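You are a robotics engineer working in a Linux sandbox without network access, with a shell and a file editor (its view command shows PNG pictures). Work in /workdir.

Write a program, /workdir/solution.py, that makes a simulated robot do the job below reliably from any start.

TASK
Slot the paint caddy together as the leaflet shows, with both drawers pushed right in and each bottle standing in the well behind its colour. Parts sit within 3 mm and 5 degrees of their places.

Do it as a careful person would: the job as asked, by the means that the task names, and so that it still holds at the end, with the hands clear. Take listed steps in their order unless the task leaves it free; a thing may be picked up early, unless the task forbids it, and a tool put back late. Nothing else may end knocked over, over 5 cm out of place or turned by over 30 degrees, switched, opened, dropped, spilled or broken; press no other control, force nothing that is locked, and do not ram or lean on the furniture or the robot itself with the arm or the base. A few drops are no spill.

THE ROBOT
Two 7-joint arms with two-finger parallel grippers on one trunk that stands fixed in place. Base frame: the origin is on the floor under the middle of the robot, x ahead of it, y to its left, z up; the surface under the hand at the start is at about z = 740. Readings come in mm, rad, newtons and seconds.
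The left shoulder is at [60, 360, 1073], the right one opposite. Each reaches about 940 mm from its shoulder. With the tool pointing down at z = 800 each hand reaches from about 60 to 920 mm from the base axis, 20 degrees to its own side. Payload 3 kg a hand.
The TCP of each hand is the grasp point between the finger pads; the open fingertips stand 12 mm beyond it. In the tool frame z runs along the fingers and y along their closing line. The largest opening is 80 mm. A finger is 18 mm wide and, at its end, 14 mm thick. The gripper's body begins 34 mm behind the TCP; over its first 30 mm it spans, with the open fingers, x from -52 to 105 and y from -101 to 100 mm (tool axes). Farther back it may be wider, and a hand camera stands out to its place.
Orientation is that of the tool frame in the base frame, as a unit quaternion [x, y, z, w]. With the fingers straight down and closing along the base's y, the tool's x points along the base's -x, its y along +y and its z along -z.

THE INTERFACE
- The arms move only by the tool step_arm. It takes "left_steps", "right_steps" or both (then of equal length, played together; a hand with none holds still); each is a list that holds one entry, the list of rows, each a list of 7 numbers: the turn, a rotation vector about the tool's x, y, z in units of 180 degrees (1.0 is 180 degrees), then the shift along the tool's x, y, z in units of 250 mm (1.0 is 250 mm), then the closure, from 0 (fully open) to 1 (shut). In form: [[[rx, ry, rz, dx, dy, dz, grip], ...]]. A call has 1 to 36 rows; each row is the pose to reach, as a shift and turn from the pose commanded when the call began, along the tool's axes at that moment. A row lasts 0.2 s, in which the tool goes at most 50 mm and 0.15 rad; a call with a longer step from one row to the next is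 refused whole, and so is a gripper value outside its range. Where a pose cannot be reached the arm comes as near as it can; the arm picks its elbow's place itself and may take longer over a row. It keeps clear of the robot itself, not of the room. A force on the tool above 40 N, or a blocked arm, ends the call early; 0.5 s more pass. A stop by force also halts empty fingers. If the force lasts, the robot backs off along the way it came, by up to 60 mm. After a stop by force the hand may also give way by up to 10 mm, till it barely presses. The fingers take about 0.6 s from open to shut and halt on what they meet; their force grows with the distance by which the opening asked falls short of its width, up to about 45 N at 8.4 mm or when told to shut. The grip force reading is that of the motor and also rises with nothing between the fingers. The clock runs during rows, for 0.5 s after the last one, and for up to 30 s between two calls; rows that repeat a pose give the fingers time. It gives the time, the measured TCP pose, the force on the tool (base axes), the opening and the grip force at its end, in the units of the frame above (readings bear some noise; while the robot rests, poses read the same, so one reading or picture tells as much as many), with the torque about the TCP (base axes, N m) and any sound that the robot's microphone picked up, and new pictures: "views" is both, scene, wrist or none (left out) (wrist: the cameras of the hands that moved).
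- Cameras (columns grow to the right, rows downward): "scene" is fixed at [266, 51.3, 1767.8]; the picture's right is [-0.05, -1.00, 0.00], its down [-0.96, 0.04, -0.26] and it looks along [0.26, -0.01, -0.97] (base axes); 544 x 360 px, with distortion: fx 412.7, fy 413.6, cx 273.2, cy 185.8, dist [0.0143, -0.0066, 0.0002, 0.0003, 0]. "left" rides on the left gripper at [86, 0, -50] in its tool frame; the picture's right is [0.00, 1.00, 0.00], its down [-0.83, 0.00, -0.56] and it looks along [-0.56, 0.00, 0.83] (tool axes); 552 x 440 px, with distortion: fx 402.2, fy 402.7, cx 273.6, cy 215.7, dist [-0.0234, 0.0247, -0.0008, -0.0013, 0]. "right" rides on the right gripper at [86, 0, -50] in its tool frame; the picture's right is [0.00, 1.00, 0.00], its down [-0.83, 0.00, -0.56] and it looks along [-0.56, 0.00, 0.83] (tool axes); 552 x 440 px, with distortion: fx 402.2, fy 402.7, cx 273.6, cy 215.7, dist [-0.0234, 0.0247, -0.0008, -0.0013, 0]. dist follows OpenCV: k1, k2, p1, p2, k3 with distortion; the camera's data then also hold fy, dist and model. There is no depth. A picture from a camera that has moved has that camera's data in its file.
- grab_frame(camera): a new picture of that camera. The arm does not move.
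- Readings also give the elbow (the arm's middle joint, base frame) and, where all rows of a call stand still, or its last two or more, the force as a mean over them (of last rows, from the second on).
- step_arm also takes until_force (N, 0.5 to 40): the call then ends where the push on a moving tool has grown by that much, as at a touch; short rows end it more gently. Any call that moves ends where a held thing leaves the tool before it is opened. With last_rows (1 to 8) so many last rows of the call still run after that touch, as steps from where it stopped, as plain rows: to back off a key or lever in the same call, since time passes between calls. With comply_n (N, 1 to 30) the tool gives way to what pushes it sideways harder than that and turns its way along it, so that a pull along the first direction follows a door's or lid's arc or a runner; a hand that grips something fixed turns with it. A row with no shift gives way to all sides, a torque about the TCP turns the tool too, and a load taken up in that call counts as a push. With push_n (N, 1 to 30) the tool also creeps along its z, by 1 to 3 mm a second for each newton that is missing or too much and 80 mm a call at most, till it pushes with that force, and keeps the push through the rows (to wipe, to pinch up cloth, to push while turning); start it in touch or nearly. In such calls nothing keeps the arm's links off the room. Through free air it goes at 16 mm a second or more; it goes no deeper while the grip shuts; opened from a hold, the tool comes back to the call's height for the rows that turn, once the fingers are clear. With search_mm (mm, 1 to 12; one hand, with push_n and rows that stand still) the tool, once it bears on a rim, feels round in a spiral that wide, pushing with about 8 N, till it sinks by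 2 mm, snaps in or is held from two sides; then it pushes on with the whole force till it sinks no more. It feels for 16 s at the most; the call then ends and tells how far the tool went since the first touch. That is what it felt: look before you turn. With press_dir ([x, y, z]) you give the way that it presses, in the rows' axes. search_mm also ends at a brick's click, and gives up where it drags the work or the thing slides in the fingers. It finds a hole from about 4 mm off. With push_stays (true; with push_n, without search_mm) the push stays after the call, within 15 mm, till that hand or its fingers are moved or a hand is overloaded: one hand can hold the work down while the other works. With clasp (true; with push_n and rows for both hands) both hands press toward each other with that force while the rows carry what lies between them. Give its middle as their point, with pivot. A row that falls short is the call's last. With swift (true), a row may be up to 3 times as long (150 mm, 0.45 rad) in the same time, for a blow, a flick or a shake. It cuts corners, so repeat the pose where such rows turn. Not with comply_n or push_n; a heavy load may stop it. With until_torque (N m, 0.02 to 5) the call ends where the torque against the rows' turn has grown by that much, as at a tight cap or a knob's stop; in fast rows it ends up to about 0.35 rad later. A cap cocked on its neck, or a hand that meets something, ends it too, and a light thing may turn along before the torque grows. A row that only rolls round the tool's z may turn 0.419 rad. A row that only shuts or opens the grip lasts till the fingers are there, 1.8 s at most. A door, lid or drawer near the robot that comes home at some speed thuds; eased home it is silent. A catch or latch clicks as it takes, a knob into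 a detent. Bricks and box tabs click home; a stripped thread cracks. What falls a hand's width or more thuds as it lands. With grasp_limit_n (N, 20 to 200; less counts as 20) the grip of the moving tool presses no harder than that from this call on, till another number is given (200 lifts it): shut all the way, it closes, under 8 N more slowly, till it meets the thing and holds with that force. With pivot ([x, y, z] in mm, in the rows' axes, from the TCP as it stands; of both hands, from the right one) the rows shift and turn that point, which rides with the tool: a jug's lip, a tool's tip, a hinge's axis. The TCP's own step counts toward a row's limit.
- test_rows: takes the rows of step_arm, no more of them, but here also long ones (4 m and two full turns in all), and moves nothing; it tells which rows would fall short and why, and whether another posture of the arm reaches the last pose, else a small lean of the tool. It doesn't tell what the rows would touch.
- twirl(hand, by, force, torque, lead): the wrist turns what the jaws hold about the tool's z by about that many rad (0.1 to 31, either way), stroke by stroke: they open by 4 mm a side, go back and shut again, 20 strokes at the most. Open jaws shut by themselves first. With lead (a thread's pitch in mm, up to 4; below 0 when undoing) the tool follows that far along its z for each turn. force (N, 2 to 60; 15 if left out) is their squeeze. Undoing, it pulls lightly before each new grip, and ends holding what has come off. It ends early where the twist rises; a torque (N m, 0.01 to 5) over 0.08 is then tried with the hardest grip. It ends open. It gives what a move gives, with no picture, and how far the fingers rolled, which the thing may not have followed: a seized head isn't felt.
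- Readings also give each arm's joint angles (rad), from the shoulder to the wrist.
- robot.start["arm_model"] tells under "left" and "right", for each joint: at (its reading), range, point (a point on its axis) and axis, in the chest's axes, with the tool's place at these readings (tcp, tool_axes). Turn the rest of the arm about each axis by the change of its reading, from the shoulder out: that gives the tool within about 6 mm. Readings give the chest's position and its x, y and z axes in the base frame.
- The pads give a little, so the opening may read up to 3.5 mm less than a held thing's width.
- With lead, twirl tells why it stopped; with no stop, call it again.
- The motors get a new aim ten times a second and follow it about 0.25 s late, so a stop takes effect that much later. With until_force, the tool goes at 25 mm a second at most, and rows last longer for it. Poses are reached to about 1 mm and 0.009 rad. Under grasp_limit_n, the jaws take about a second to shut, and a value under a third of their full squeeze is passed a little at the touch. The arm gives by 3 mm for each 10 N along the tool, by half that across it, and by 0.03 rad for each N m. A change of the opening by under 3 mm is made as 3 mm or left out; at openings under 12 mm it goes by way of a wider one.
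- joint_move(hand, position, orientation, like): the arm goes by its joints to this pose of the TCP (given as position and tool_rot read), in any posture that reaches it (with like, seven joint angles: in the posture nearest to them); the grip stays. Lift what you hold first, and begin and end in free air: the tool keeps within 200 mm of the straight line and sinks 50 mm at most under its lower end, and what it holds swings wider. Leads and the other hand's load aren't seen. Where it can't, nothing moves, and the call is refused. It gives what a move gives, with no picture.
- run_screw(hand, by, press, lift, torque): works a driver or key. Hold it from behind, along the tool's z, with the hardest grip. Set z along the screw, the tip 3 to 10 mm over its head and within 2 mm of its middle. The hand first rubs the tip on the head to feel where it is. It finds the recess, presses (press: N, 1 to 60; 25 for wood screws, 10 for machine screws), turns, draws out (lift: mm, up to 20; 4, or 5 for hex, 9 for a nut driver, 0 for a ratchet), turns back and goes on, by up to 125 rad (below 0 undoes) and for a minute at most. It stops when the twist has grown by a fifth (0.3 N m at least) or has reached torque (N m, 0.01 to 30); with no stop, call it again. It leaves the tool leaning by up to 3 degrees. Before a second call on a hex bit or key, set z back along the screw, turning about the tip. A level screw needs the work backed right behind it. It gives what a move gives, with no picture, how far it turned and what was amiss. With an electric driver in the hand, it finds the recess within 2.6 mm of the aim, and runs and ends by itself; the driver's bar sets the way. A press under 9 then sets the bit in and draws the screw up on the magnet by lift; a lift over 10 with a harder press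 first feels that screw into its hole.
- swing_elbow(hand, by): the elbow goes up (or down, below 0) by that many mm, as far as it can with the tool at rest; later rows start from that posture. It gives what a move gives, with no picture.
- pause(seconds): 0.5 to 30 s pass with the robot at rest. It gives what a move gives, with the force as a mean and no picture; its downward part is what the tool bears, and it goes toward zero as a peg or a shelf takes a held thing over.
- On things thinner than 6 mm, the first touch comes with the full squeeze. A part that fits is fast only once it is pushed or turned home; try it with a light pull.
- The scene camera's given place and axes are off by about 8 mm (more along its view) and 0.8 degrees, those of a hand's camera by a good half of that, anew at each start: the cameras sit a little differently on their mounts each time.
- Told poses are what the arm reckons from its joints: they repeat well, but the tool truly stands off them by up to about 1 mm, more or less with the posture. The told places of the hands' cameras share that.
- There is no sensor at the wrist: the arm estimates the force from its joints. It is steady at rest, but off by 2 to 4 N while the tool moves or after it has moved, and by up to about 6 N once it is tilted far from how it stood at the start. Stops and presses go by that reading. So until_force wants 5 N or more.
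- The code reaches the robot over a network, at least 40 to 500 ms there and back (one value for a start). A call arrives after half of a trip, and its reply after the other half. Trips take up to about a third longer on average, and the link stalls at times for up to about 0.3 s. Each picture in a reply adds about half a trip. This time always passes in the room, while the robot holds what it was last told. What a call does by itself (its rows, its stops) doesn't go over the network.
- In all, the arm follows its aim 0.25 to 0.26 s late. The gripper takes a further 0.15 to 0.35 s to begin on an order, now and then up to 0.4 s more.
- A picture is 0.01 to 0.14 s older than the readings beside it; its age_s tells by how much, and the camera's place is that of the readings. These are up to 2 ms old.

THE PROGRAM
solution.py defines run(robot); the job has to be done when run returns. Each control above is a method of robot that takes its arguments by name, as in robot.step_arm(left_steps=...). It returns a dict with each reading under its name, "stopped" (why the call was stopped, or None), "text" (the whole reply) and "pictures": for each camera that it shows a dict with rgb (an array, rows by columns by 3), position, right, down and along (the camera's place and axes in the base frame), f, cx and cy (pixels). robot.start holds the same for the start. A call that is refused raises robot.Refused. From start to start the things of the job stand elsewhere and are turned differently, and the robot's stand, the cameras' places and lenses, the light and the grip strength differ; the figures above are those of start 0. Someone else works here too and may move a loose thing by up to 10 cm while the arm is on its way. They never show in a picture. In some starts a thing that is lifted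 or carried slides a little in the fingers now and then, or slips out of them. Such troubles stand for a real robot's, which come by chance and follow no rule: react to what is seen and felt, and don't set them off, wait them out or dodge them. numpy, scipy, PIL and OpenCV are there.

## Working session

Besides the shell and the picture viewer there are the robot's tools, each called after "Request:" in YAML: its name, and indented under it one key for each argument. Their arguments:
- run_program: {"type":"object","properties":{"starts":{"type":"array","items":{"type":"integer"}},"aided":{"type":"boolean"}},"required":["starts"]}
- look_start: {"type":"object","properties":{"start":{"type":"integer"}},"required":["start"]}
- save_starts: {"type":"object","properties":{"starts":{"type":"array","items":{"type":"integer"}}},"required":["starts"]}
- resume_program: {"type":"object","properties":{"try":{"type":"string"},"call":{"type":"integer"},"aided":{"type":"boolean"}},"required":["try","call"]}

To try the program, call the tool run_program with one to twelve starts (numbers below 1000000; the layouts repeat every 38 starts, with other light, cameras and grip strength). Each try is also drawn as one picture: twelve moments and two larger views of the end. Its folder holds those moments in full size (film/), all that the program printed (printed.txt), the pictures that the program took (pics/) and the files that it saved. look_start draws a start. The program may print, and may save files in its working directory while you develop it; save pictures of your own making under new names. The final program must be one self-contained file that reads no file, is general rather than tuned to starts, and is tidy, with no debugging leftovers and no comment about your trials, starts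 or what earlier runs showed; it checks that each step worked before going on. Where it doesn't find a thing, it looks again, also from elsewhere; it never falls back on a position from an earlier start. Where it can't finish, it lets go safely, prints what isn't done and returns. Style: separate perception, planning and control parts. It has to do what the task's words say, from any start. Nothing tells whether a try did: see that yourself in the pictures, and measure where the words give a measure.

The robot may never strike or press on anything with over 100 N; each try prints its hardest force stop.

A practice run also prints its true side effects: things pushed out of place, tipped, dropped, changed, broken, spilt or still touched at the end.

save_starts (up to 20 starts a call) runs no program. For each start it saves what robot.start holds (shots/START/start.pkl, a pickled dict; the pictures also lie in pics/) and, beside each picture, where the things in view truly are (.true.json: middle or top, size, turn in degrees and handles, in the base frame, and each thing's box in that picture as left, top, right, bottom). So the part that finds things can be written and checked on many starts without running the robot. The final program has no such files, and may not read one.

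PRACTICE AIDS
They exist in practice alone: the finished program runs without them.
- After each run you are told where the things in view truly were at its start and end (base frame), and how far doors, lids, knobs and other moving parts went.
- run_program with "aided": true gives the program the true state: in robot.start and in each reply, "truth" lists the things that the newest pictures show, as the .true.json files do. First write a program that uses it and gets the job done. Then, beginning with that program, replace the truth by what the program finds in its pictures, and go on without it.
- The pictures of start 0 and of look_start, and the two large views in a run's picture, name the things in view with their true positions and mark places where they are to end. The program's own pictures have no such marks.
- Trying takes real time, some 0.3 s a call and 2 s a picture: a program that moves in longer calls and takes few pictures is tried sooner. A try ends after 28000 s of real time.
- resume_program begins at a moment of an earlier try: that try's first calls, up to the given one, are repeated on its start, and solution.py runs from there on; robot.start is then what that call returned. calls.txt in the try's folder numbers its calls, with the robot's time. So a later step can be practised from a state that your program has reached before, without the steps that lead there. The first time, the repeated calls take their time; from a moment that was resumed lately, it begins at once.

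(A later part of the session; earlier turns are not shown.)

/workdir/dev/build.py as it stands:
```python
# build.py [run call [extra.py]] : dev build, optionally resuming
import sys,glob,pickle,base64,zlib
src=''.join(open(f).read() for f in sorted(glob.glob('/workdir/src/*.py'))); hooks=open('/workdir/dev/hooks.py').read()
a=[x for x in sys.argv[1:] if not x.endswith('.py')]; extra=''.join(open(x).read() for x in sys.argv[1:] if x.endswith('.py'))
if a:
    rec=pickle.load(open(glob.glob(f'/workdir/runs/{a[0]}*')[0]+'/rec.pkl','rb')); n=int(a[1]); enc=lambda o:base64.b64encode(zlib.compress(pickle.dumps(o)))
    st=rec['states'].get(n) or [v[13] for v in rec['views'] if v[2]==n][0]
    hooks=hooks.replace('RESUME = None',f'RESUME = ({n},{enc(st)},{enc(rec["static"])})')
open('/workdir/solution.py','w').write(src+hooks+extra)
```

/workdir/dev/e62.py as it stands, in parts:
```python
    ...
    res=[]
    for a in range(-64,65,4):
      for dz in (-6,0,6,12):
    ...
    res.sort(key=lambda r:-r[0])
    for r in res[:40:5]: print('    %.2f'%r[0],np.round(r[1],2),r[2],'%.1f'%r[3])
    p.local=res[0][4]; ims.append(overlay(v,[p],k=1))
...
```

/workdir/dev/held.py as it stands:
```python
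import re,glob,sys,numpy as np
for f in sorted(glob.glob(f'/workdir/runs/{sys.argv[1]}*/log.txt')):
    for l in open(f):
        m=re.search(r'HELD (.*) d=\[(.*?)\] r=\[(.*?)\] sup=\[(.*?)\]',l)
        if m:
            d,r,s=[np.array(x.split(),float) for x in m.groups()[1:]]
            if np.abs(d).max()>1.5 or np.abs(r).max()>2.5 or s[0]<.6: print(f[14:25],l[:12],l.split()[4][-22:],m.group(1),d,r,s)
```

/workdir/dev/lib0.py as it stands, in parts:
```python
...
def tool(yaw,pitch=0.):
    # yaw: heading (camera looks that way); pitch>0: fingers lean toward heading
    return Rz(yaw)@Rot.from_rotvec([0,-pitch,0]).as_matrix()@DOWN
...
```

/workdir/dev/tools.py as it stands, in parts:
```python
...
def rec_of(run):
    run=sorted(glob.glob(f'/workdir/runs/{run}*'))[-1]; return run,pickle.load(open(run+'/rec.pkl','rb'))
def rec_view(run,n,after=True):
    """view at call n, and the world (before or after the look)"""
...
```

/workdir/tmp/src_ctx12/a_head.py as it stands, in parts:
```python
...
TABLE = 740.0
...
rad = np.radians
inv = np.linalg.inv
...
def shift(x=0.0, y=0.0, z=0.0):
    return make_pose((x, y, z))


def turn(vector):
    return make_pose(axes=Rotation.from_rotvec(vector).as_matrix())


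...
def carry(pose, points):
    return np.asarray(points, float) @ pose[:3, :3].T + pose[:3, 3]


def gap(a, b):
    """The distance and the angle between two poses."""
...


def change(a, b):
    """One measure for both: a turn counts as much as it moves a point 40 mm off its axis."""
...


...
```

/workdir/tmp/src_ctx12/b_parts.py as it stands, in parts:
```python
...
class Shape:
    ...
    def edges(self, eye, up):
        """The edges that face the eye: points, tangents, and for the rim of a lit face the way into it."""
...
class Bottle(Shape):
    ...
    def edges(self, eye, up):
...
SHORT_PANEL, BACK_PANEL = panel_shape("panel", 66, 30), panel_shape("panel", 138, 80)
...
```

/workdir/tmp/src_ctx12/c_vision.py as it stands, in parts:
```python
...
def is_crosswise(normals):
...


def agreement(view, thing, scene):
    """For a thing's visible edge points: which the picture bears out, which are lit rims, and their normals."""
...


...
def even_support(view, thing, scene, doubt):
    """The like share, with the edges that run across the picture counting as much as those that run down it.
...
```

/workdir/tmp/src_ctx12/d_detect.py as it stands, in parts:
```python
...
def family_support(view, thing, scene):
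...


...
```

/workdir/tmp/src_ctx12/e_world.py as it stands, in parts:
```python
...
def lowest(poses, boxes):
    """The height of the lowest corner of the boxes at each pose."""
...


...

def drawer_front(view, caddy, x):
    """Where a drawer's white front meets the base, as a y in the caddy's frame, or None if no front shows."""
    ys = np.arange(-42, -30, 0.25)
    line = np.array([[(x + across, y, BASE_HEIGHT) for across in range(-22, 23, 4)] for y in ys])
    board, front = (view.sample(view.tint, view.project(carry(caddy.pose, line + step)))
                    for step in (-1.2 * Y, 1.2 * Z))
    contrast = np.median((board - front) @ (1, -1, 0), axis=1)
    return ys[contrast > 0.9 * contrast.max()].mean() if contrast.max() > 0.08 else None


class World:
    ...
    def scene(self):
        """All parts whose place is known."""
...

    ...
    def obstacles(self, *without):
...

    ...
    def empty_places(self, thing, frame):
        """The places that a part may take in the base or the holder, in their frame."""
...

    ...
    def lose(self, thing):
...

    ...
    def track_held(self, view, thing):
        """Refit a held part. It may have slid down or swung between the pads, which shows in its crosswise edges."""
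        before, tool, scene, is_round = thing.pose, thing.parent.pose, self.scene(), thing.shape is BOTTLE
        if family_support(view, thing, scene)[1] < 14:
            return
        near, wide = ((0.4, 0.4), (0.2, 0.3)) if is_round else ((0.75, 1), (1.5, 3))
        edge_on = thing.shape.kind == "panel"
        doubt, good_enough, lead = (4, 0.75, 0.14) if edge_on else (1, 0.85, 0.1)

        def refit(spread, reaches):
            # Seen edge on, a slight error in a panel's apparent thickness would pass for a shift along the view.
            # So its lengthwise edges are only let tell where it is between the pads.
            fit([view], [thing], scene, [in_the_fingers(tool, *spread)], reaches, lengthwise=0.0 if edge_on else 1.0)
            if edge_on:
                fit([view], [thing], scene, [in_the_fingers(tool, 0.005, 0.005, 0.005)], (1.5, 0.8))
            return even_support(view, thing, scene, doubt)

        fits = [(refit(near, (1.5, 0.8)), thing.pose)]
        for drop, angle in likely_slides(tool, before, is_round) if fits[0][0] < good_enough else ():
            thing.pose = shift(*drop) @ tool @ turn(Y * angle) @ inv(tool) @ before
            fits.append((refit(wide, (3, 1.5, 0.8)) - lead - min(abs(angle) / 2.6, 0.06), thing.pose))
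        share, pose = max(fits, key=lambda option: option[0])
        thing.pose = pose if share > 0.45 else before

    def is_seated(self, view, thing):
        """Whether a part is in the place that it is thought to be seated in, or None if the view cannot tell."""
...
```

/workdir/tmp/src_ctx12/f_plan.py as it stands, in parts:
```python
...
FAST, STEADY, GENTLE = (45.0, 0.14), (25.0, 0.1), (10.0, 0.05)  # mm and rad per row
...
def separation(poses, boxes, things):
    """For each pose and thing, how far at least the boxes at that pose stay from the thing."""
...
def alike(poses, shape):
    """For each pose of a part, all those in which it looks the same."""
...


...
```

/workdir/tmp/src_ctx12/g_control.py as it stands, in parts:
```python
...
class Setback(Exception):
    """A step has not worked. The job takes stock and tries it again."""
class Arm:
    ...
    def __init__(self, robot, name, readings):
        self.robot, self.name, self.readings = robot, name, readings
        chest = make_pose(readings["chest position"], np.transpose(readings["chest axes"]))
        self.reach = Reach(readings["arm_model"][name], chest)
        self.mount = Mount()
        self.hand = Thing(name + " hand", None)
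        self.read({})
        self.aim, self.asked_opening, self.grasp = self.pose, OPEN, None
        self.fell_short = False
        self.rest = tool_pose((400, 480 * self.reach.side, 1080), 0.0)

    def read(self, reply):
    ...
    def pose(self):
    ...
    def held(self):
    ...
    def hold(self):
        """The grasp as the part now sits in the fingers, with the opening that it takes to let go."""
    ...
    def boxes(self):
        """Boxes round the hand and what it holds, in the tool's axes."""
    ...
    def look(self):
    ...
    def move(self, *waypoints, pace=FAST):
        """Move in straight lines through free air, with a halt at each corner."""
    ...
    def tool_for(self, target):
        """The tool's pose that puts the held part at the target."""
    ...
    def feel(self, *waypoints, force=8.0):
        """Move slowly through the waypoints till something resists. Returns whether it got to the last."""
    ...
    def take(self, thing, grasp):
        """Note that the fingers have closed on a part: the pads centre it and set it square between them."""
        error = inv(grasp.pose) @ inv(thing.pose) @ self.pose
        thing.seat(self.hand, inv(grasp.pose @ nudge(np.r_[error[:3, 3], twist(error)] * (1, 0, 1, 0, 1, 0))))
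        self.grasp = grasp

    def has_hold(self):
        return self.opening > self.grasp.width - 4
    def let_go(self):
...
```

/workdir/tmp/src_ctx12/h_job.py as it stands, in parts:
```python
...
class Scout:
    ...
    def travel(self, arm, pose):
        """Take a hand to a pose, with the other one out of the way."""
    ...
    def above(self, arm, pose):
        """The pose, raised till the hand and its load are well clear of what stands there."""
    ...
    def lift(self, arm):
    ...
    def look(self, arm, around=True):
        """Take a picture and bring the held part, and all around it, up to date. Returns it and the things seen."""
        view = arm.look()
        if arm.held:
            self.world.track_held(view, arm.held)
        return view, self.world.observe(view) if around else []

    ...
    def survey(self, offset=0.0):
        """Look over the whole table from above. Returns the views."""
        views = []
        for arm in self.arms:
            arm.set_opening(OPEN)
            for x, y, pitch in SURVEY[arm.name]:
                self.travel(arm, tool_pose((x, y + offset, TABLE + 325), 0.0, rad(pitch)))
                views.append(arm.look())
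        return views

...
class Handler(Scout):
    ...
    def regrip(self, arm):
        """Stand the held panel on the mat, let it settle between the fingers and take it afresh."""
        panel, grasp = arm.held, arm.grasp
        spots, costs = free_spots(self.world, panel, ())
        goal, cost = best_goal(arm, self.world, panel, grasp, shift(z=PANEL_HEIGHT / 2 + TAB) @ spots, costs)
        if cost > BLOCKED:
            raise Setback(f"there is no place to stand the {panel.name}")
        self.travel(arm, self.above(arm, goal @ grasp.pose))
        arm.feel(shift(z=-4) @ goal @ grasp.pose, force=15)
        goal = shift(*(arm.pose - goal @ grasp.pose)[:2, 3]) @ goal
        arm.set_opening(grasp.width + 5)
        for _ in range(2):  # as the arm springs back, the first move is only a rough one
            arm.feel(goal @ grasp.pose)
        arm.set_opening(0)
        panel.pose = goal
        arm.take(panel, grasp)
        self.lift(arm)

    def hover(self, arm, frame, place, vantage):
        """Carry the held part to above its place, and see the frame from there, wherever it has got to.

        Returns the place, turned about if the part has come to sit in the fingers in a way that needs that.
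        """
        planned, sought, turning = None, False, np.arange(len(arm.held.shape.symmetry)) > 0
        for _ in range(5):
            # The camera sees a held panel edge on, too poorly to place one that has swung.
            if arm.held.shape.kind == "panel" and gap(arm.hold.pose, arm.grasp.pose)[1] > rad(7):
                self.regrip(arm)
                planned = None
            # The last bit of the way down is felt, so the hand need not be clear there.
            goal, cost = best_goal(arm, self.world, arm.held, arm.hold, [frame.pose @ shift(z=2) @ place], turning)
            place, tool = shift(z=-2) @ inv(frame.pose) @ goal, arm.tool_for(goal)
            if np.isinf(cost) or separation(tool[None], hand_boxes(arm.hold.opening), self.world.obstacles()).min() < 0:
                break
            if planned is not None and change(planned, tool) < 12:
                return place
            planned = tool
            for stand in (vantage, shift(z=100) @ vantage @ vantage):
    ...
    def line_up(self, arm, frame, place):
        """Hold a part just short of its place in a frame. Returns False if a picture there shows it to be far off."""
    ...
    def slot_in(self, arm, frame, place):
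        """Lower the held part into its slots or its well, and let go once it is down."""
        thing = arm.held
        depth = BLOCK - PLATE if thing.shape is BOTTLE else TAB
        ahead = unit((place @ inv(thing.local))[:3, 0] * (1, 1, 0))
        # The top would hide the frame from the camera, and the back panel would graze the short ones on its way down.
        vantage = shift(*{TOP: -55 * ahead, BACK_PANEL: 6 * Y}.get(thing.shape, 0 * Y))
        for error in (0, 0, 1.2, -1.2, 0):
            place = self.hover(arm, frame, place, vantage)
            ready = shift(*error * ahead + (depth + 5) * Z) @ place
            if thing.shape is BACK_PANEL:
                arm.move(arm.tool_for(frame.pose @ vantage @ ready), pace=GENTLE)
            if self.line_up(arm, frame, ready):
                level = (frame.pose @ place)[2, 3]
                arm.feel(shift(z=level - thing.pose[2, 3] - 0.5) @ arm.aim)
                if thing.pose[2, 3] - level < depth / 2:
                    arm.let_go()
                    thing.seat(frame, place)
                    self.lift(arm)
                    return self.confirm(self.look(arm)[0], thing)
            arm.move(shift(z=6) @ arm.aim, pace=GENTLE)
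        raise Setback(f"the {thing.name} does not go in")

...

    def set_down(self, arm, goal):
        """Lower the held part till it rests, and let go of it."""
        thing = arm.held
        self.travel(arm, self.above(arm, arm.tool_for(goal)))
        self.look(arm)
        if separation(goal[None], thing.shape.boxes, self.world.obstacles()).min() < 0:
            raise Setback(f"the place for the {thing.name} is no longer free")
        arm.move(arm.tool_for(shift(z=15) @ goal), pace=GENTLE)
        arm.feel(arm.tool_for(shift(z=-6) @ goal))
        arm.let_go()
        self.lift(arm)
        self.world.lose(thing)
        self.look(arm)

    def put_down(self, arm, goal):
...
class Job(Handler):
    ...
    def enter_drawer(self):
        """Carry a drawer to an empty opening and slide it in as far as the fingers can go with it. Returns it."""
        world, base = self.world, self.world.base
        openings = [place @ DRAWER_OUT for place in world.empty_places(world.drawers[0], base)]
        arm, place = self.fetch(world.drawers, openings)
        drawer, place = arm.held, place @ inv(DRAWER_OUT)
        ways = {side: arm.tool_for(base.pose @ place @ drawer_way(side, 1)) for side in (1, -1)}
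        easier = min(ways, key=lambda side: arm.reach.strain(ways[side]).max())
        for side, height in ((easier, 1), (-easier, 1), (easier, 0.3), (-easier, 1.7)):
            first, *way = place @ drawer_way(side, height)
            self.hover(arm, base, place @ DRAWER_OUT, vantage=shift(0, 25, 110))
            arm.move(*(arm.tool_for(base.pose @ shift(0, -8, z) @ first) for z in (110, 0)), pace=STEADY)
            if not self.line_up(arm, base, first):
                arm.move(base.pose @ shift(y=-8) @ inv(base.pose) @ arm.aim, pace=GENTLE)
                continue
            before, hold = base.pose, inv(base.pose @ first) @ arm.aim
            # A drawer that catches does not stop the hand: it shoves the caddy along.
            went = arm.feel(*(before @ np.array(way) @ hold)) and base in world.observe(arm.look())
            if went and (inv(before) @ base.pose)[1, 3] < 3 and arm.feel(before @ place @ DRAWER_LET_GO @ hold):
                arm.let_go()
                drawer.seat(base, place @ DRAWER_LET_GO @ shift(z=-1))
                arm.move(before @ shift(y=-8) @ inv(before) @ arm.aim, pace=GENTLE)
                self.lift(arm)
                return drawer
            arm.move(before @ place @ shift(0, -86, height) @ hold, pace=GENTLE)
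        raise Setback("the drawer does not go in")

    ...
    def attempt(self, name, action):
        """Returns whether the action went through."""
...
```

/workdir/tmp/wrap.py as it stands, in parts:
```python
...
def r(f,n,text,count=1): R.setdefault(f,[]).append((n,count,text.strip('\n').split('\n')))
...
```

View /workdir/tmp/a.png

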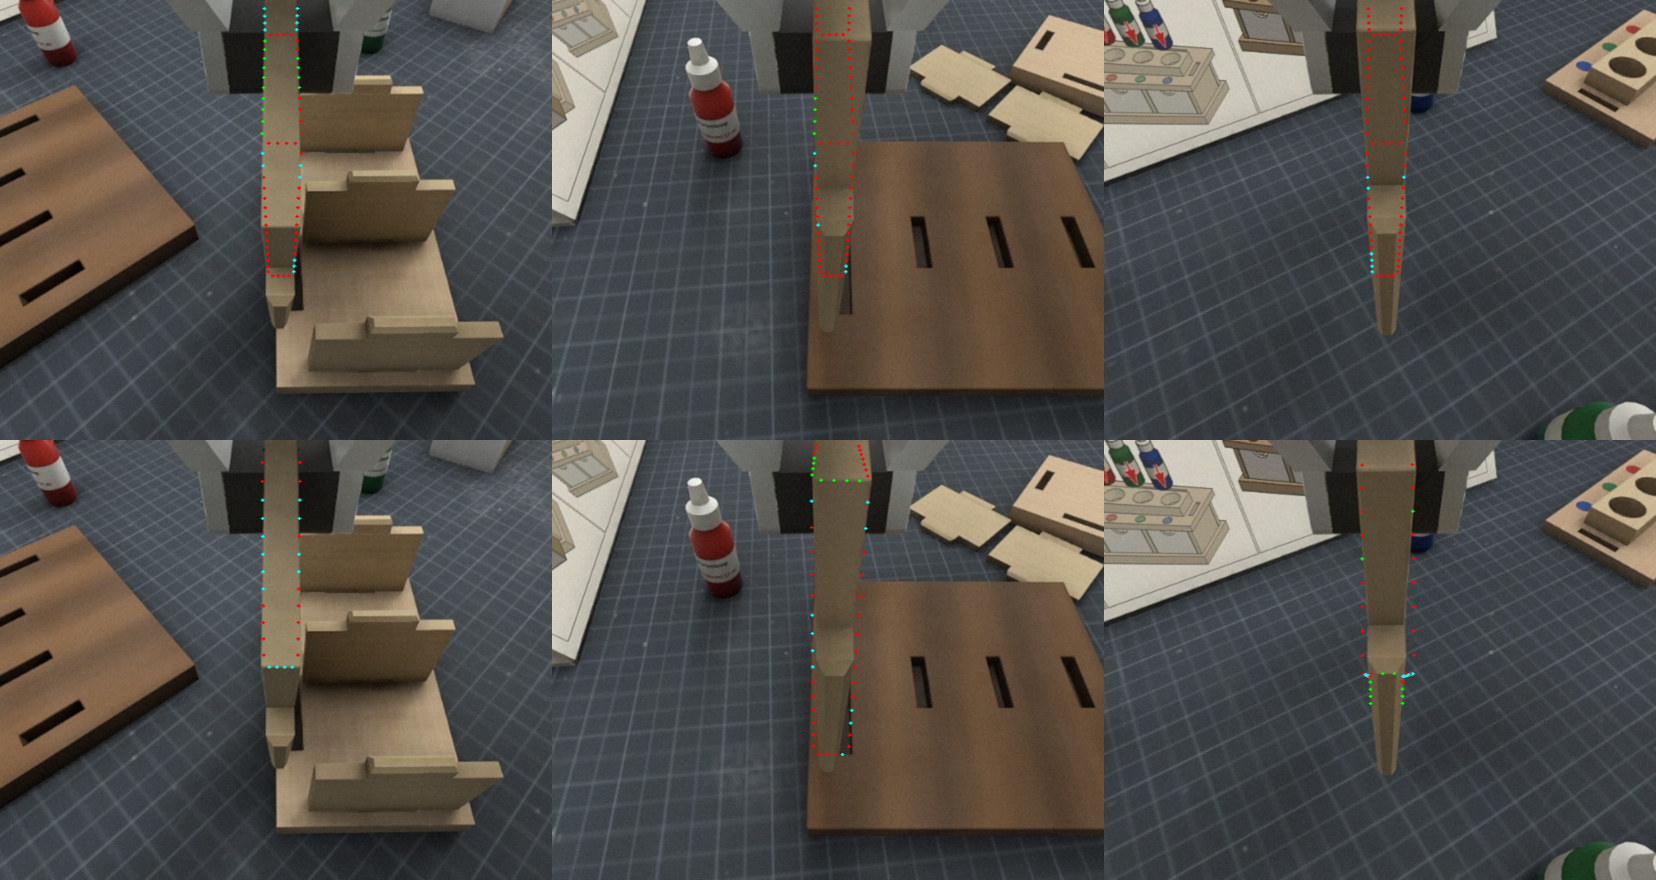

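```bash
cd /workdir && sed -i 's/range(-64,65,4)/range(48,101,3)/; s/res\[:40:5\]/res[:12:3]/' dev/e62.py && python dev/e62.py; python dev/held.py 0[34] | awk '{print}' | python -c "
import sys,re
for l in sys.stdin:
    m=re.findall(r'\[(.*?)\]',l); r=[float(x) for x in m[1].split()]; s=[float(x) for x in m[2].split()]
    if abs(r[1])>7 or s[0]<.5: print(l.strip()[:170])
" | tail -40
```

```text
[-25.56   0.    13.85]
148 nominal 0.4183467741935484
  tracked [ 0. -0. -0.] [ 0.  0. -0.] 0.4183467741935484 (np.float64(0.7), np.float64(70.0))
    0.71 [ 0.68 34.  ] [ 1.62  0.29 13.33] 56.9
    0.60 [ 0.69 32.  ] [ 8.13 -0.3  12.04] 62.8
    0.56 [ 0.68 44.  ] [ 7.93 -0.4  -4.84] 55.8
    0.50 [ 0.67 24.  ] [ 1.16 -0.58  0.6 ] 46.3
154 nominal 0.1935483870967742
  tracked [-0. -0.  0.] [0. 0. 0.] 0.1935483870967742 (np.float64(0.34285714285714286), np.float64(70.0))
    0.63 [  0.68 100.  ] [ 6.87 -0.1  11.92] 83.4
    0.61 [ 0.75 92.  ] [8.7  0.03 5.87] 79.0
    0.48 [ 0.64 92.  ] [10.67  0.13  0.38] 75.2
    0.46 [ 0.65 26.  ] [ 0.19 -0.1   6.09] 47.7
158 nominal 0.1774193548387097
  tracked [-0.  0.  0.] [-0.  0. -0.] 0.1774193548387097 (np.float64(0.3142857142857143), np.float64(70.0))
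    0.85 [ 1. 98.] [ 6.83 -0.09 11.93] 84.3
    0.76 [ 0.8 30. ] [ 8.76 -0.07  6.26] 58.5
    0.72 [ 0.94 94.  ] [ 9.79 -0.    7.5 ] 83.3
    0.68 [ 0.83 92.  ] [10.76 -0.12  0.14] 75.8
194 nominal 0.14516129032258066
  tracked [-0.  0.  0.] [0. 0. 0.] 0.14516129032258066 (np.float64(0.2571428571428571), np.float64(70.0))
    0.81 [ 0.99 94.  ] [ 8.38  0.04 13.02] 94.1
    0.68 [ 0.79 48.  ] [7.61 0.06 0.31] 56.5
    0.66 [ 0.77 48.  ] [1.46 0.04 1.92] 54.1
    0.64 [ 0.95 86.  ] [7.9  0.02 0.23] 96.6
041_start96  246  578.1  t_down>slot_in>line_up back panel [5.29 0.27 4.12] [-0.58 11.45  0.56] [ 0.84 19.  ]
041_start96  291  681.6  fit_part>slot_in>hover back panel [19.91 -0.45  9.18] [2.700e-01 4.233e+01 4.000e-02] [ 0.76 45.  ]
041_start96  300  711.9  fit_part>slot_in>hover back panel [14.02 -0.31 11.11] [ 0.37 27.85  0.15] [ 0.77 30.  ]
042_start10  317  604.2  ck>park>pick>hand_over green bottle [0. 0. 0.] [ 0. -0. -0.] [0.25 4.  ]
043_start10  370  637.4  ck>park>pick>hand_over green bottle [0. 0. 0.] [ 0. -0.  0.] [ 0.33 15.  ]
044_start11   44   75.2  fit_part>slot_in>hover short panel [-0.  0. -0.] [-0. -0. -0.] [ 0.45 64.  ]
044_start11   46   78.5  t_part>slot_in>line_up short panel [0. 0. 0.] [-0. -0.  0.] [ 0.36 64.  ]
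044_start11   50   83.4  fit_part>slot_in>hover short panel [ 0.  0. -0.] [-0. -0.  0.] [ 0.36 64.  ]
044_start11   52   86.7  t_part>slot_in>line_up short panel [0. 0. 0.] [-0. -0.  0.] [ 0.34 64.  ]
044_start11   56   91.4  fit_part>slot_in>hover short panel [-0.  0.  0.] [0. 0. 0.] [ 0.36 64.  ]
044_start11   58   94.6  t_part>slot_in>line_up short panel [ 0. -0.  0.] [-0.  0.  0.] [ 0.34 64.  ]
044_start11   62   99.5  fit_part>slot_in>hover short panel [0. 0. 0.] [ 0.  0. -0.] [ 0.39 64.  ]
044_start11   65  103.8  t_part>slot_in>line_up short panel [0. 0. 0.] [ 0.  0. -0.] [ 0.36 64.  ]
044_start11   69  108.7  fit_part>slot_in>hover short panel [0. 0. 0.] [-0.  0. -0.] [ 0.39 64.  ]
044_start11   71  112.0  t_part>slot_in>line_up short panel [ 0. -0.  0.] [-0.  0.  0.] [ 0.36 64.  ]
044_start11   76  120.6  put_down>slot_in>hover short panel [ 0. -0. -0.] [-0. -0.  0.] [ 0.42 64.  ]
044_start11   78  122.4  put_down>slot_in>hover short panel [-0.  0.  0.] [ 0. -0. -0.] [ 0.36 64.  ]
044_start11   80  126.4  >look_round>view_point short panel [-0.  0.  0.] [ 0. -0. -0.] [ 0.44 64.  ]
044_start11   82  131.7  >look_round>view_point short panel [0. 0. 0.] [ 0. -0. -0.] [ 0.38 64.  ]
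044_start11   84  140.2  >look_round>view_point short panel [-0.  0.  0.] [-0.  0.  0.] [ 0.36 64.  ]
044_start11   86  143.5  over>put_away>set_down short panel [ 0.  0. -0.] [-0.  0. -0.] [ 0.36 64.  ]
044_start11  454 1073.9  put_down>slot_in>hover short panel [-0.  0.  0.] [0. 0. 0.] [ 0.23 48.  ]
044_start11  457 1077.1  put_down>slot_in>hover short panel [0. 0. 0.] [ 0.  0. -0.] [ 0.23 48.  ]
044_start11  459 1079.1  put_down>slot_in>hover short panel [0. 0. 0.] [ 0.  0. -0.] [ 0.23 48.  ]
044_start11  461 1080.9  put_down>slot_in>hover short panel [-0.  0.  0.] [ 0.  0. -0.] [ 0.27 48.  ]
044_start11  463 1085.0  >look_round>view_point short panel [-0.  0. -0.] [-0. -0.  0.] [ 0.15 48.  ]
044_start11  465 1090.5  >look_round>view_point short panel [-0.  0.  0.] [-0. -0.  0.] [ 0.17 48.  ]
044_start11  467 1098.7  >look_round>view_point short panel [-0.  0.  0.] [ 0. -0. -0.] [ 0.15 48.  ]
044_start11  469 1114.2  >look_round>view_point short panel [ 0.  0. -0.] [-0. -0.  0.] [ 0.1 48. ]
044_start11  471 1119.0  >look_round>view_point short panel [-0. -0.  0.] [ 0. -0.  0.] [ 0.1 48. ]
044_start11  473 1126.9  >look_round>view_point short panel [0. 0. 0.] [0. 0. 0.] [ 0.1 48. ]
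044_start11  475 1145.5  >look_round>view_point short panel [-0.  0.  0.] [-0.  0.  0.] [ 0.17 48.  ]
044_start11  477 1150.3  >look_round>view_point short panel [-0.  0.  0.] [-0. -0.  0.] [ 0.17 48.  ]
044_start11  479 1158.1  >look_round>view_point short panel [ 0. -0.  0.] [-0. -0. -0.] [ 0.12 48.  ]
044_start11  481 1181.7  >look_round>view_point short panel [ 0. -0. -0.] [ 0. -0. -0.] [ 0.23 48.  ]
044_start11  483 1186.6  >look_round>view_point short panel [-0.  0.  0.] [-0.  0. -0.] [ 0.19 48.  ]
044_start11  485 1194.3  >look_round>view_point short panel [0. 0. 0.] [ 0.  0. -0.] [ 0.08 48.  ]
044_start11  487 1219.7  over>put_away>set_down short panel [-0.  0.  0.] [-0.  0. -0.] [ 0.23 48.  ]
046_start13  293  548.2  ck>park>pick>hand_over green bottle [0. 0. 0.] [0. 0. 0.] [0. 7.]
046_start13  328  626.6  ck>park>pick>hand_over green bottle [0. 0. 0.] [ 0. -0.  0.] [0.22 9.  ]
```

View /workdir/tmp/a.png

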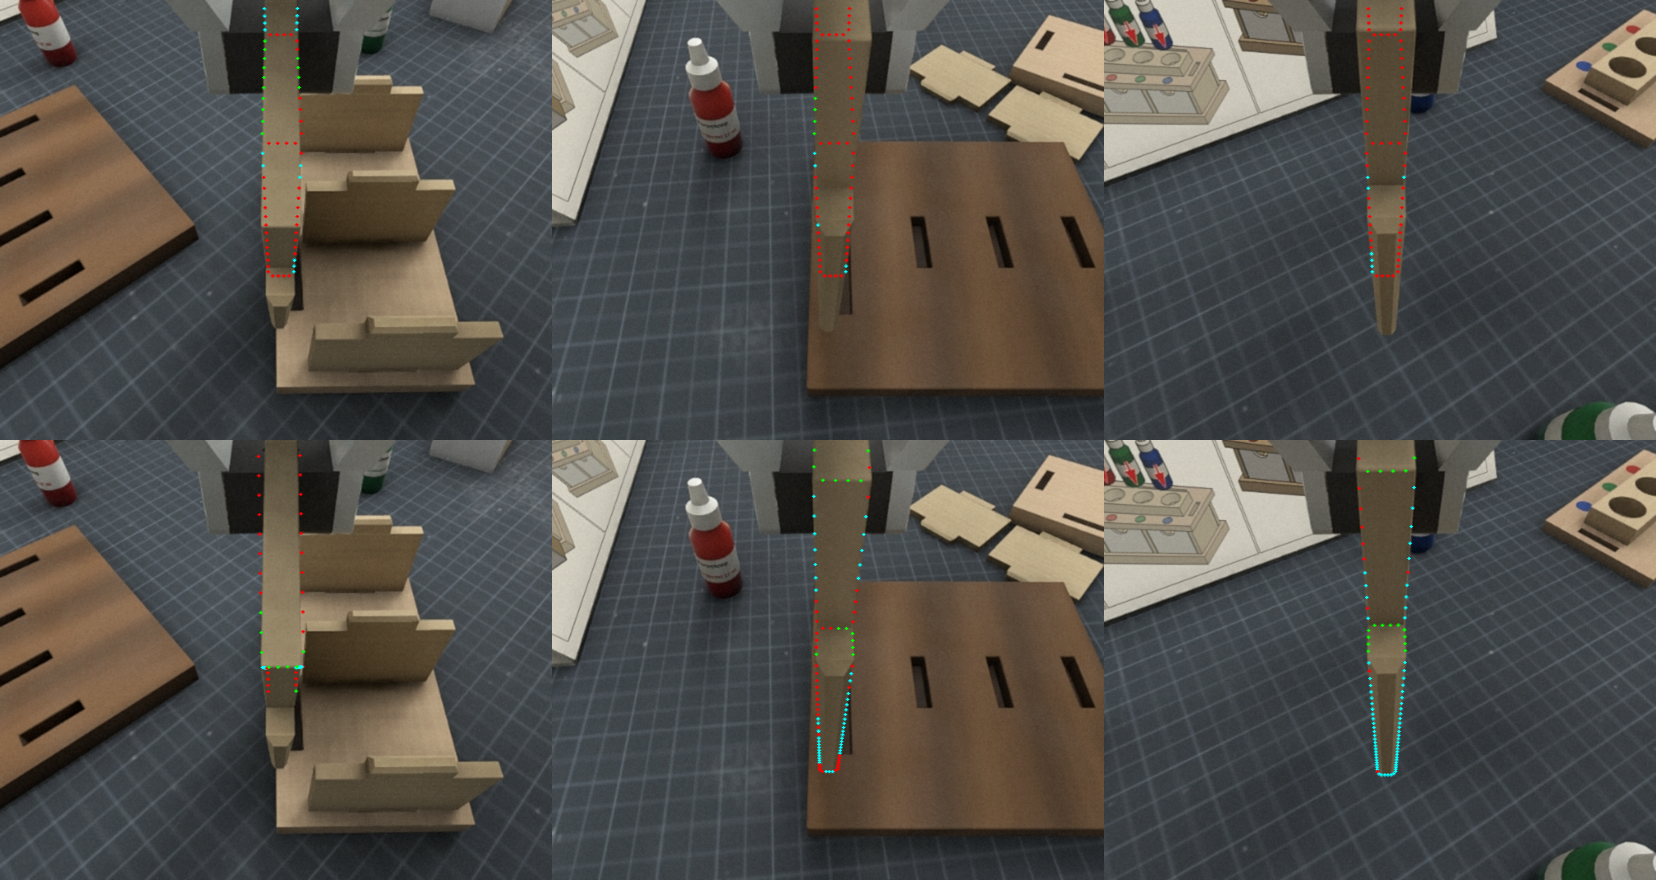

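```bash
cd /workdir && cat > dev/e63.py <<'E'
exec(open('/workdir/dev/tools.py').read())
out=[]
for path in sorted(sum((glob.glob(f'/workdir/runs/{r}_start*') for r in sys.argv[1:]),[])):
    run=os.path.basename(path)
    if not os.path.exists(path+'/rec.pkl'): continue
    _,rec=rec_of(run)
    for r in rec['views']:
        st=r[13]
        if r[12] is None or not any(ch for p,loc,ch in st['parts'][-2:]): continue
        try: v,w=rec_view(run,r[2],True)
        except Exception as e: continue
        for t in w.parts:
            if t.parent is not None and t.parent.name==v.hand+' hand' and t.shape.kind=='panel':
                a,_,n=agreement(v,t,w.scene()); c=is_crosswise(n)
                out.append((even_support(v,t,w.scene(),4),a[c].sum(),c.sum(),a[~c].sum(),(~c).sum(),run,r[1],t.name))
    rec_of.cache_clear()
out.sort()
print(len(out),np.percentile([o[0] for o in out],(0,1,2,5,10,25,50)))
for o in out[:32]: print('%.2f'%o[0],*o[1:])
E
time python dev/e63.py 040 041 042 046 049 2>&1 | cut -c1-150
```

```text
504 [0.04 0.4  0.46 0.58 0.63 0.68 0.71]
0.04 0 10 3 35 041_start96 212 fit_part>slot_in>line_up>look back panel
0.08 0 10 6 35 041_start96 209 fit_part>slot_in>hover>look back panel
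0.18 0 10 14 35 041_start96 193 fit_part>slot_in>hover>look back panel
0.33 2 10 20 35 041_start96 162 fit_part>slot_in>hover>look back panel
0.39 1 10 28 35 042_start96 150 fit_part>slot_in>line_up>look back panel
0.40 5 10 17 35 041_start96 243 put_down>slot_in>hover>look back panel
0.41 3 10 24 35 041_start96 196 fit_part>slot_in>line_up>look back panel
0.43 2 10 28 35 042_start96 152 fit_part>slot_in>line_up>look back panel
0.45 4 12 36 52 040_start83 85 put_down>slot_in>hover>look short panel
0.45 4 10 24 35 041_start96 316 fit_part>slot_in>hover>look back panel
0.46 4 10 25 35 041_start96 320 fit_part>slot_in>line_up>look back panel
0.49 2 4 13 14 041_start96 165 fit_part>slot_in>line_up>look back panel
0.49 2 4 17 19 041_start96 184 fit_part>slot_in>hover>look back panel
0.50 5 10 25 35 041_start96 312 fit_part>slot_in>line_up>look back panel
0.52 4 12 34 39 042_start102 128 fit_part>slot_in>line_up>look back panel
0.52 6 10 24 35 041_start96 309 fit_part>slot_in>hover>look back panel
0.52 6 12 29 39 042_start102 125 fit_part>slot_in>hover>look back panel
0.55 6 10 26 35 042_start96 147 fit_part>slot_in>hover>look back panel
0.56 6 12 31 38 042_start105 115 fit_part>slot_in>line_up>look back panel
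0.56 4 12 42 44 042_start108 49 fit_part>slot_in>line_up>look short panel
0.57 4 4 12 15 041_start96 246 put_down>slot_in>line_up>look back panel
0.57 4 4 19 26 041_start96 300 fit_part>slot_in>hover>look back panel
0.57 6 12 27 31 042_start103 91 put_down>slot_in>hover>look short panel
0.58 5 12 31 33 041_start98 46 fit_part>slot_in>line_up>look short panel
0.58 8 12 28 39 041_start96 269 put_down>slot_in>hover>look back panel
0.58 4 4 15 19 041_start96 153 fit_part>slot_in>hover>look back panel
0.58 6 10 25 30 041_start96 200 fit_part>slot_in>hover>look back panel
0.58 5 12 46 50 042_start100 48 fit_part>slot_in>line_up>look short panel
0.59 6 12 32 36 042_start106 47 fit_part>slot_in>line_up>look short panel
0.59 8 12 38 52 040_start83 163 fit_part>slot_in>line_up>look short panel
0.59 7 12 26 31 042_start103 93 put_down>slot_in>line_up>look short panel
0.59 4 12 58 58 046_start113 146 fit_part>slot_in>line_up>look back panel
real	0m16.254s
user	0m15.335s
sys	0m0.611s
```

```bash
cd /workdir && sed -n 112,148p src/f_plan.py; sed -n 296,312p src/f_plan.py; sed -n 340,351p src/f_plan.py
```

```text
                           (TABLE + 150 - height) / 48, (bend - 0.05) / 0.15])
        return np.where(shares.max(0) > 1, np.inf, 2 * (np.maximum(shares, 0) ** 3).sum(0))

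    def drawn_in(self, pose, by):
        return shift(*by * unit((self.shoulder - pose[:3, 3]) * (1, 1, 0))) @ pose

    def within(self, pose):
        """The pose, drawn in toward the shoulder as far as it takes for the arm to be long enough."""
        poses = np.array([self.drawn_in(pose, by) for by in range(0, 60, 3)])
        return poses[np.argmax(self.posture(poses)[0] < 0.997)]

    def line(self, start, end, pace=FAST):
        """Poses along the straight way to the end, turning the way that the wrist can."""
        (swing, yaw), (end_swing, end_yaw) = swing_and_yaw(start), swing_and_yaw(end)
        rolls = self.posture(np.array([start, end]))[1]
        likely = self.azimuth(end[:3, 3]) - self.azimuth(start[:3, 3]) + rolls[1] - rolls[0]
        spin, way = likely + wrap(end_yaw - yaw - likely), (end - start)[:3, 3]
        count = int(max(np.linalg.norm(way) / pace[0], (abs(spin) + np.linalg.norm(end_swing - swing)) / pace[1])) + 1
        return [shift(*start[:3, 3] + s * way) @ turn(swing + s * (end_swing - swing))
                @ tool_pose((0, 0, 0), yaw + s * spin) for s in np.arange(1, count + 1) / count]


def plan_travel(reach, start, end, boxes, obstacles):
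    """Waypoints from start to end: up, across above all that stands on the table, and down."""
    options = []
    for rise, inward in sorted(itertools.product((0, 25, 50, 85, 130, 200), (0, 80, 160)), key=sum):
        a, b = (raised(pose, boxes, TRAVEL_LEVEL + rise) for pose in (start, end))
        way = [a, reach.drawn_in(a, inward), reach.drawn_in(b, inward), b] if inward else [a, b]
        poses = np.array([a] + [p for leg in zip(way, way[1:]) for p in reach.line(*leg, (15, 0.1))])
        apart = separation(poses, boxes, obstacles).min(1, initial=99)
        room = np.minimum(apart, lowest(poses, boxes) - TRAVEL_LEVEL + 25)
        unreachable = np.isinf(reach.strain(poses[1:])).mean()
        options.append((min(room.min(), 15) - 30 * unreachable, way + [end]))
        if options[-1][0] >= 15:
            break
    return max(options, key=lambda option: option[0])[1]

    return [] if world.site is None else [marker(world.site, boxes)]


def free_spots(world, thing, keep_out, count=40):
    """Roomy places on the mat near a part, in several turns each, and a cost for each."""
    points = FLOOR_PLAN[::5, ::5].reshape(-1, 3)
    points = points[(np.abs(points[:, 1]) < 380) & (points[:, 0] > 330)]
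    radius = np.linalg.norm(thing.shape.corners[:, :2], axis=1).max()
    poses, column = np.array([shift(*point) for point in points]), np.array([box(1, 1, (0, 60))])
    obstacles = [*world.obstacles(thing), *world.missing, *keep_out, *at_site(world, WORK_SPACE)]
    room = np.minimum(separation(poses, column, obstacles).min(1), world.room(points) - 20) - radius
    costs = np.linalg.norm(points - thing.pose[:3, 3], axis=1) / 200 + 3 * np.clip(1 - room / 70, 0, 1) ** 2
    order = [k for k in costs.argsort() if room[k] > 12]
    chosen = order[:count // 2] + order[count // 2::6][:count // 2]
    turns = spins(1 if thing.shape is BOTTLE else 12)
    return (poses[chosen][:, None] @ turns).reshape(-1, 4, 4), np.repeat(costs[chosen], len(turns))



def best_goal(arm, world, thing, grasp, goals, goal_costs):
    """The goal that is cheapest for a part held in this way, and its cost."""
    goals = alike(goals, thing.shape)
    if not goals.size:
        return None, np.inf
    costs = hand_costs(arm, world, goals @ grasp.pose, grasp.opening, world.obstacles(thing))
    costs += np.reshape(goal_costs, (len(goals), -1))
    return goals.reshape(-1, 4, 4)[costs.argmin()], costs.min()
```

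```bash
cd /workdir && python - <<'E'
def sub(path, old, new):
    s=open(path).read(); assert s.count(old)==1,(path,old,s.count(old)); open(path,'w').write(s.replace(old,new))
sub('src/e_world.py','''def drawer_front(view''','''def hanging(tool, pose):
    """The pose of a panel that has swung between the pads till its middle is right under them."""
    middle, down = carry(inv(tool), pose[:3, 3]), -tool[2, :3]
    return tool @ turn(Y * (np.arctan2(down[0], down[2]) - np.arctan2(middle[0], middle[2]))) @ inv(tool) @ pose


def drawer_front(view''')
sub('src/e_world.py','''        """Refit a held part. It may have slid down or swung between the pads, which shows in its crosswise edges."""
''','''        """Refit a held part. It may have slid down or swung between the pads, which shows in its crosswise edges.

        Returns whether some pose fits, or None if the view cannot tell.
        """
''')
sub('src/e_world.py','''        if family_support(view, thing, scene)[1] < 14:
            return
''','''        if family_support(view, thing, scene)[1] < 14:
            return None
''')
sub('src/e_world.py','''        thing.pose = pose if share > 0.45 else before
''','''        thing.pose = pose if share > 0.45 else before
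        return bool(share > 0.45)
''')
sub('src/g_control.py','''        self.fell_short = False
        self.rest''','''        self.fell_short = False
        self.unsure = False  # whether the held part seems not to sit in the fingers as it is thought to
        self.rest''')
sub('src/g_control.py','''        self.grasp = grasp

    def has_hold''','''        self.grasp, self.unsure = grasp, False

    def has_hold''')
sub('src/h_job.py','''            self.world.track_held(view, arm.held)
        return view''','''            arm.unsure = self.world.track_held(view, arm.held) is False
        return view''')
sub('src/h_job.py','''            raise Setback(f"there is no place to stand the {panel.name}")
''','''            raise Setback(f"there is no place to stand the {panel.name}")
        panel.pose = hanging(arm.pose, panel.pose)  # on the way there, allow for the worst
''')
sub('src/h_job.py','''        planned, sought, turning = None, False, np.arange(len(arm.held.shape.symmetry)) > 0
        for _ in range(5):
            # The camera sees a held panel edge on, too poorly to place one that has swung.
            if arm.held.shape.kind == "panel" and gap(arm.hold.pose, arm.grasp.pose)[1] > rad(7):
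                self.regrip(arm)
                planned = None
''','''        planned, sought, regripped, turning = None, False, False, np.arange(len(arm.held.shape.symmetry)) > 0
        for _ in range(6):
            # The camera sees a held panel edge on, too poorly to place one that has swung.
            swung = gap(arm.hold.pose, arm.grasp.pose)[1] > rad(7) or arm.unsure and not regripped
            if swung and arm.held.shape.kind == "panel":
                self.regrip(arm)
                planned, regripped = None, True
''')
sub('src/h_job.py','''            if thing.shape is BACK_PANEL:
                arm.move(arm.tool_for(frame.pose @ vantage @ ready), pace=GENTLE)
            if self.line_up(arm, frame, ready):
''','''            near = (vantage if thing.shape is BACK_PANEL else shift(z=4)) @ ready
            if not arm.feel(arm.tool_for(frame.pose @ near), force=12):
                arm.unsure = True
            elif self.line_up(arm, frame, ready):
''')
sub('src/h_job.py','''    def set_down(self, arm, goal):
        """Lower the held part till it rests, and let go of it."""
        thing = arm.held
        self.travel(arm, self.above(arm, arm.tool_for(goal)))
        self.look(arm)
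        if separation(goal[None], thing.shape.boxes, self.world.obstacles()).min() < 0:
            raise Setback(f"the place for the {thing.name} is no longer free")
        arm.move(arm.tool_for(shift(z=15) @ goal), pace=GENTLE)
        arm.feel(arm.tool_for(shift(z=-6) @ goal))
        arm.let_go()
        self.lift(arm)
        self.world.lose(thing)
        self.look(arm)
''','''    def lower(self, arm, tool):
        """Lower the hand toward a pose till its load rests, and let go of it."""
        thing = arm.held
        if arm.feel(shift(z=15) @ tool, force=12):
            arm.feel(shift(z=-6) @ tool)
        arm.let_go()
        self.lift(arm)
        self.world.lose(thing)
        self.look(arm)

    def set_down(self, arm, goal):
        """Carry the held part to a spot on the table and leave it there."""
        self.travel(arm, self.above(arm, arm.tool_for(goal)))
        self.look(arm)
        if separation(goal[None], arm.held.shape.boxes, self.world.obstacles()).min() < 0:
            raise Setback(f"the place for the {arm.held.name} is no longer free")
        self.lower(arm, arm.tool_for(goal))
''')
sub('src/h_job.py','''            arm.move(*(arm.tool_for(base.pose @ shift(0, -8, z) @ first) for z in (110, 0)), pace=STEADY)
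            if not self.line_up(arm, base, first):
''','''            high, low, level = (arm.tool_for(base.pose @ shift(0, -8, z) @ first) for z in (110, 40, 0))
            arm.move(high, low, pace=STEADY)
            if not (arm.feel(level, force=12) and self.line_up(arm, base, first)):
''')
sub('src/h_job.py','''        for arm in self.arms:
            for _ in range(2):
                self.attempt("withdrawing"''','''        for arm in self.arms:
            if arm.held:
                on_table = shift(z=TABLE - lowest(arm.aim, arm.boxes())) @ arm.aim
                self.attempt("letting go", partial(self.lower, arm, on_table))
            for _ in range(2):
                self.attempt("withdrawing"''')
E
cat > tmp/aim.py <<'E'

_r0 = _restore
def _restore(j, st):
    _r0(j, st)
    for a in j.arms: a.aim = a.pose
E
python dev/build.py 049 117 tmp/aim.py && sed -n 128,140p runs/049_start500023/log.txt | cut -c1-170
```

```text
 107  216.8 l fetch>pick>grip>set_opening 2 [409.9, 143.4, 857.4] F [-3, 1, 0] w 23.6  J [0.4, 0.0, 0.2, 2.7, 0.0, 0.4, 1.3]
 108  221.4 l grip>travel>go>move 19 [679.3, 240.7, 857.5] F [-1, 0, -1] w 23.6  J [-0.1, 0.6, 0.3, 1.9, -0.3, 0.7, -1.3]
 109  221.4 l LOOK fetch>pick>grip>expect panel holder:1.2/0.1 base:1.0/0.1 red bottle:0.5/0.0  cpu0.1
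 110  223.2 l fetch>pick>grip>move 2 [680.0, 240.5, 842.7] F [-2, 1, 1] w 23.6  J [-0.1, 0.6, 0.3, 1.9, -0.3, 0.7, -1.3]
 111  226.9 l fetch>pick>grip>feel 14 [680.1, 240.7, 791.4] F [-3, -1, 0] w 23.6  J [-0.1, 0.7, 0.3, 1.9, -0.3, 0.6, -1.3]
 112  226.9 l LOOK fit_part>fetch>pick>grip panel holder:0.7/0.2  cpu0.1
 113  229.1 l pick>grip>close_on>set_opening 2 [680.0, 240.7, 791.6] F [-3, -1, 0] w 5.6  J [-0.1, 0.7, 0.3, 1.9, -0.3, 0.6, -1.3]
 114  230.5 l fit_part>fetch>pick>move 3 [679.7, 240.4, 802.8] F [-2, -1, -1] w 5.6  J [-0.1, 0.7, 0.3, 1.9, -0.3, 0.6, -1.3]
 115  232.4 l fetch>pick>lift>move 5 [679.6, 240.5, 889.4] F [-1, 2, -1] w 5.6  J [-0.1, 0.5, 0.3, 1.9, -0.2, 0.8, -1.3]
 116  235.5 l hover>travel>go>move 11 [469.5, 146.0, 889.9] F [-3, 1, -1] w 5.6  J [0.1, 0.1, 0.4, 2.5, -0.1, 0.6, -0.3]
 117  235.5 l LOOK attempt>fit_part>slot_in>hover panel holder:0.5/0.2 base:0.7/0.2 drawer:0.5/0.1 red bottle:0.5/0.0 HELD back panel d=[ 0.07 -0.07 -0.34] r=[ 0.05 -0.17
 118  240.0 l attempt>fit_part>slot_in>move 10 [469.0, 145.5, 804.8] F [-2, 1, 0] w 5.6  J [0.2, 0.3, 0.3, 2.5, -0.3, 0.3, -0.1]
 119  241.2 l fit_part>slot_in>line_up>move 2 [465.4, 141.8, 804.7] F [-2, 2, -1] w 5.6  J [0.2, 0.3, 0.3, 2.5, -0.3, 0.3, -0.1]
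```

```bash
cd /workdir && cat >> tmp/aim.py <<'E'
def TEST(job):
    arm = job.arms[1]; w = job.world
    places = alike(w.empty_places(arm.held, w.base), arm.held.shape).reshape(-1, 4, 4)
    place = min(places, key=lambda p: change(w.base.pose @ p, arm.held.pose))
    if not job.attempt('test', partial(job.slot_in, arm, w.base, place)): job.attempt('review', job.review)
    job.run()
E
python dev/build.py 049 117 tmp/aim.py
```

```text
(no output)
```

Request:
resume_program:
  try: "048_start500023"
  call: 119
  aided: true

```text
start 500023: the program ran to its end; ended at 595 s after 141 calls; force stops 0; side effects: none; picture: runs/050_start500023/film.png
truly, at the start (base frame, mm): slotted caddy base middle [700.0, -13.0, 748.0], turned -120.0 degrees; short upright panel middle [552.0, 228.0, 778.0], turned -96.0 degrees; short upright panel middle [594.0, 224.0, 778.0], turned -96.0 degrees; short upright panel middle [636.0, 220.0, 778.0], turned -96.0 degrees; long back panel middle [678.0, 216.0, 778.0], turned -96.0 degrees; caddy top middle [739.0, -313.0, 751.0], turned 102.0 degrees; small caddy drawer middle [548.0, -186.0, 761.0], turned -168.0 degrees; small caddy drawer middle [565.0, -279.0, 761.0], turned -71.0 degrees; sealed red wash middle [748.0, 124.0, 779.0], turned 172.0 degrees; sealed green wash middle [577.0, -68.0, 779.0], turned -131.0 degrees; sealed blue wash middle [799.0, -138.0, 779.0], turned -73.0 degrees; panel holder middle [615.0, 222.0, 748.0], turned -96.0 degrees; clamp bar middle [680.0, 425.0, 745.0], turned -87.0 degrees; pink mould half middle [580.0, 460.0, 749.0], turned -97.0 degrees; sealed casting stone tub middle [950.0, 305.0, 813.0], turned -98.0 degrees
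truly, at the end (base frame, mm): slotted caddy base middle [460.0, 100.0, 748.0], turned -45.0 degrees; short upright panel middle [457.0, 97.0, 778.0], turned 45.0 degrees; short upright panel middle [504.0, 51.0, 778.0], turned -135.0 degrees; short upright panel middle [410.0, 143.0, 778.0], turned 45.0 degrees; long back panel middle [585.0, 83.0, 743.0], turned 139.0 degrees; caddy top middle [739.0, -313.0, 751.0], turned 102.0 degrees; small caddy drawer middle [548.0, -186.0, 761.0], turned -168.0 degrees; small caddy drawer middle [565.0, -279.0, 761.0], turned -71.0 degrees; sealed red wash middle [748.0, 124.0, 779.0], turned 172.0 degrees; sealed green wash middle [577.0, -68.0, 779.0], turned -131.0 degrees; sealed blue wash middle [799.0, -138.0, 779.0], turned -73.0 degrees; panel holder middle [615.0, 222.0, 748.0], turned -95.0 degrees; clamp bar middle [680.0, 425.0, 745.0], turned -87.0 degrees; sealed casting stone tub middle [950.0, 305.0, 813.0], turned -98.0 degrees; pink mould half middle [580.0, 460.0, 749.0], turned -97.0 degrees; model barrel middle [475.0, -665.0, 752.0], turned -90.0 degrees
test: the back panel does not go in
review: the back panel has slipped out of the fingers
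back panel: the back panel has been moved
~~~~~~~^^^^^^^^^^^^^^^^^
  File "solution.py", line 1537, in plan_laying_down
    spots, costs = free_spots(world, arm.held, ())
                   ~~~~~~~~~~^^^^^^^^^^^^^^^^^^^^^
  File "solution.py", line 1489, in free_spots
    room = np.minimum(separation(poses, column, obstacles).min(1), world.room(points) - 20) - radius
                      ~~~~~~~~~~^^^^^^^^^^^^^^^^^^^^^^^^^^
  File "solution.py", line 1225, in separation
    theirs, relative = thing.shape.boxes, inv(thing.pose) @ poses
                       ^^^^^^^^^^^^^^^^^
AttributeError: 'NoneType' object has no attribute 'boxes'
```

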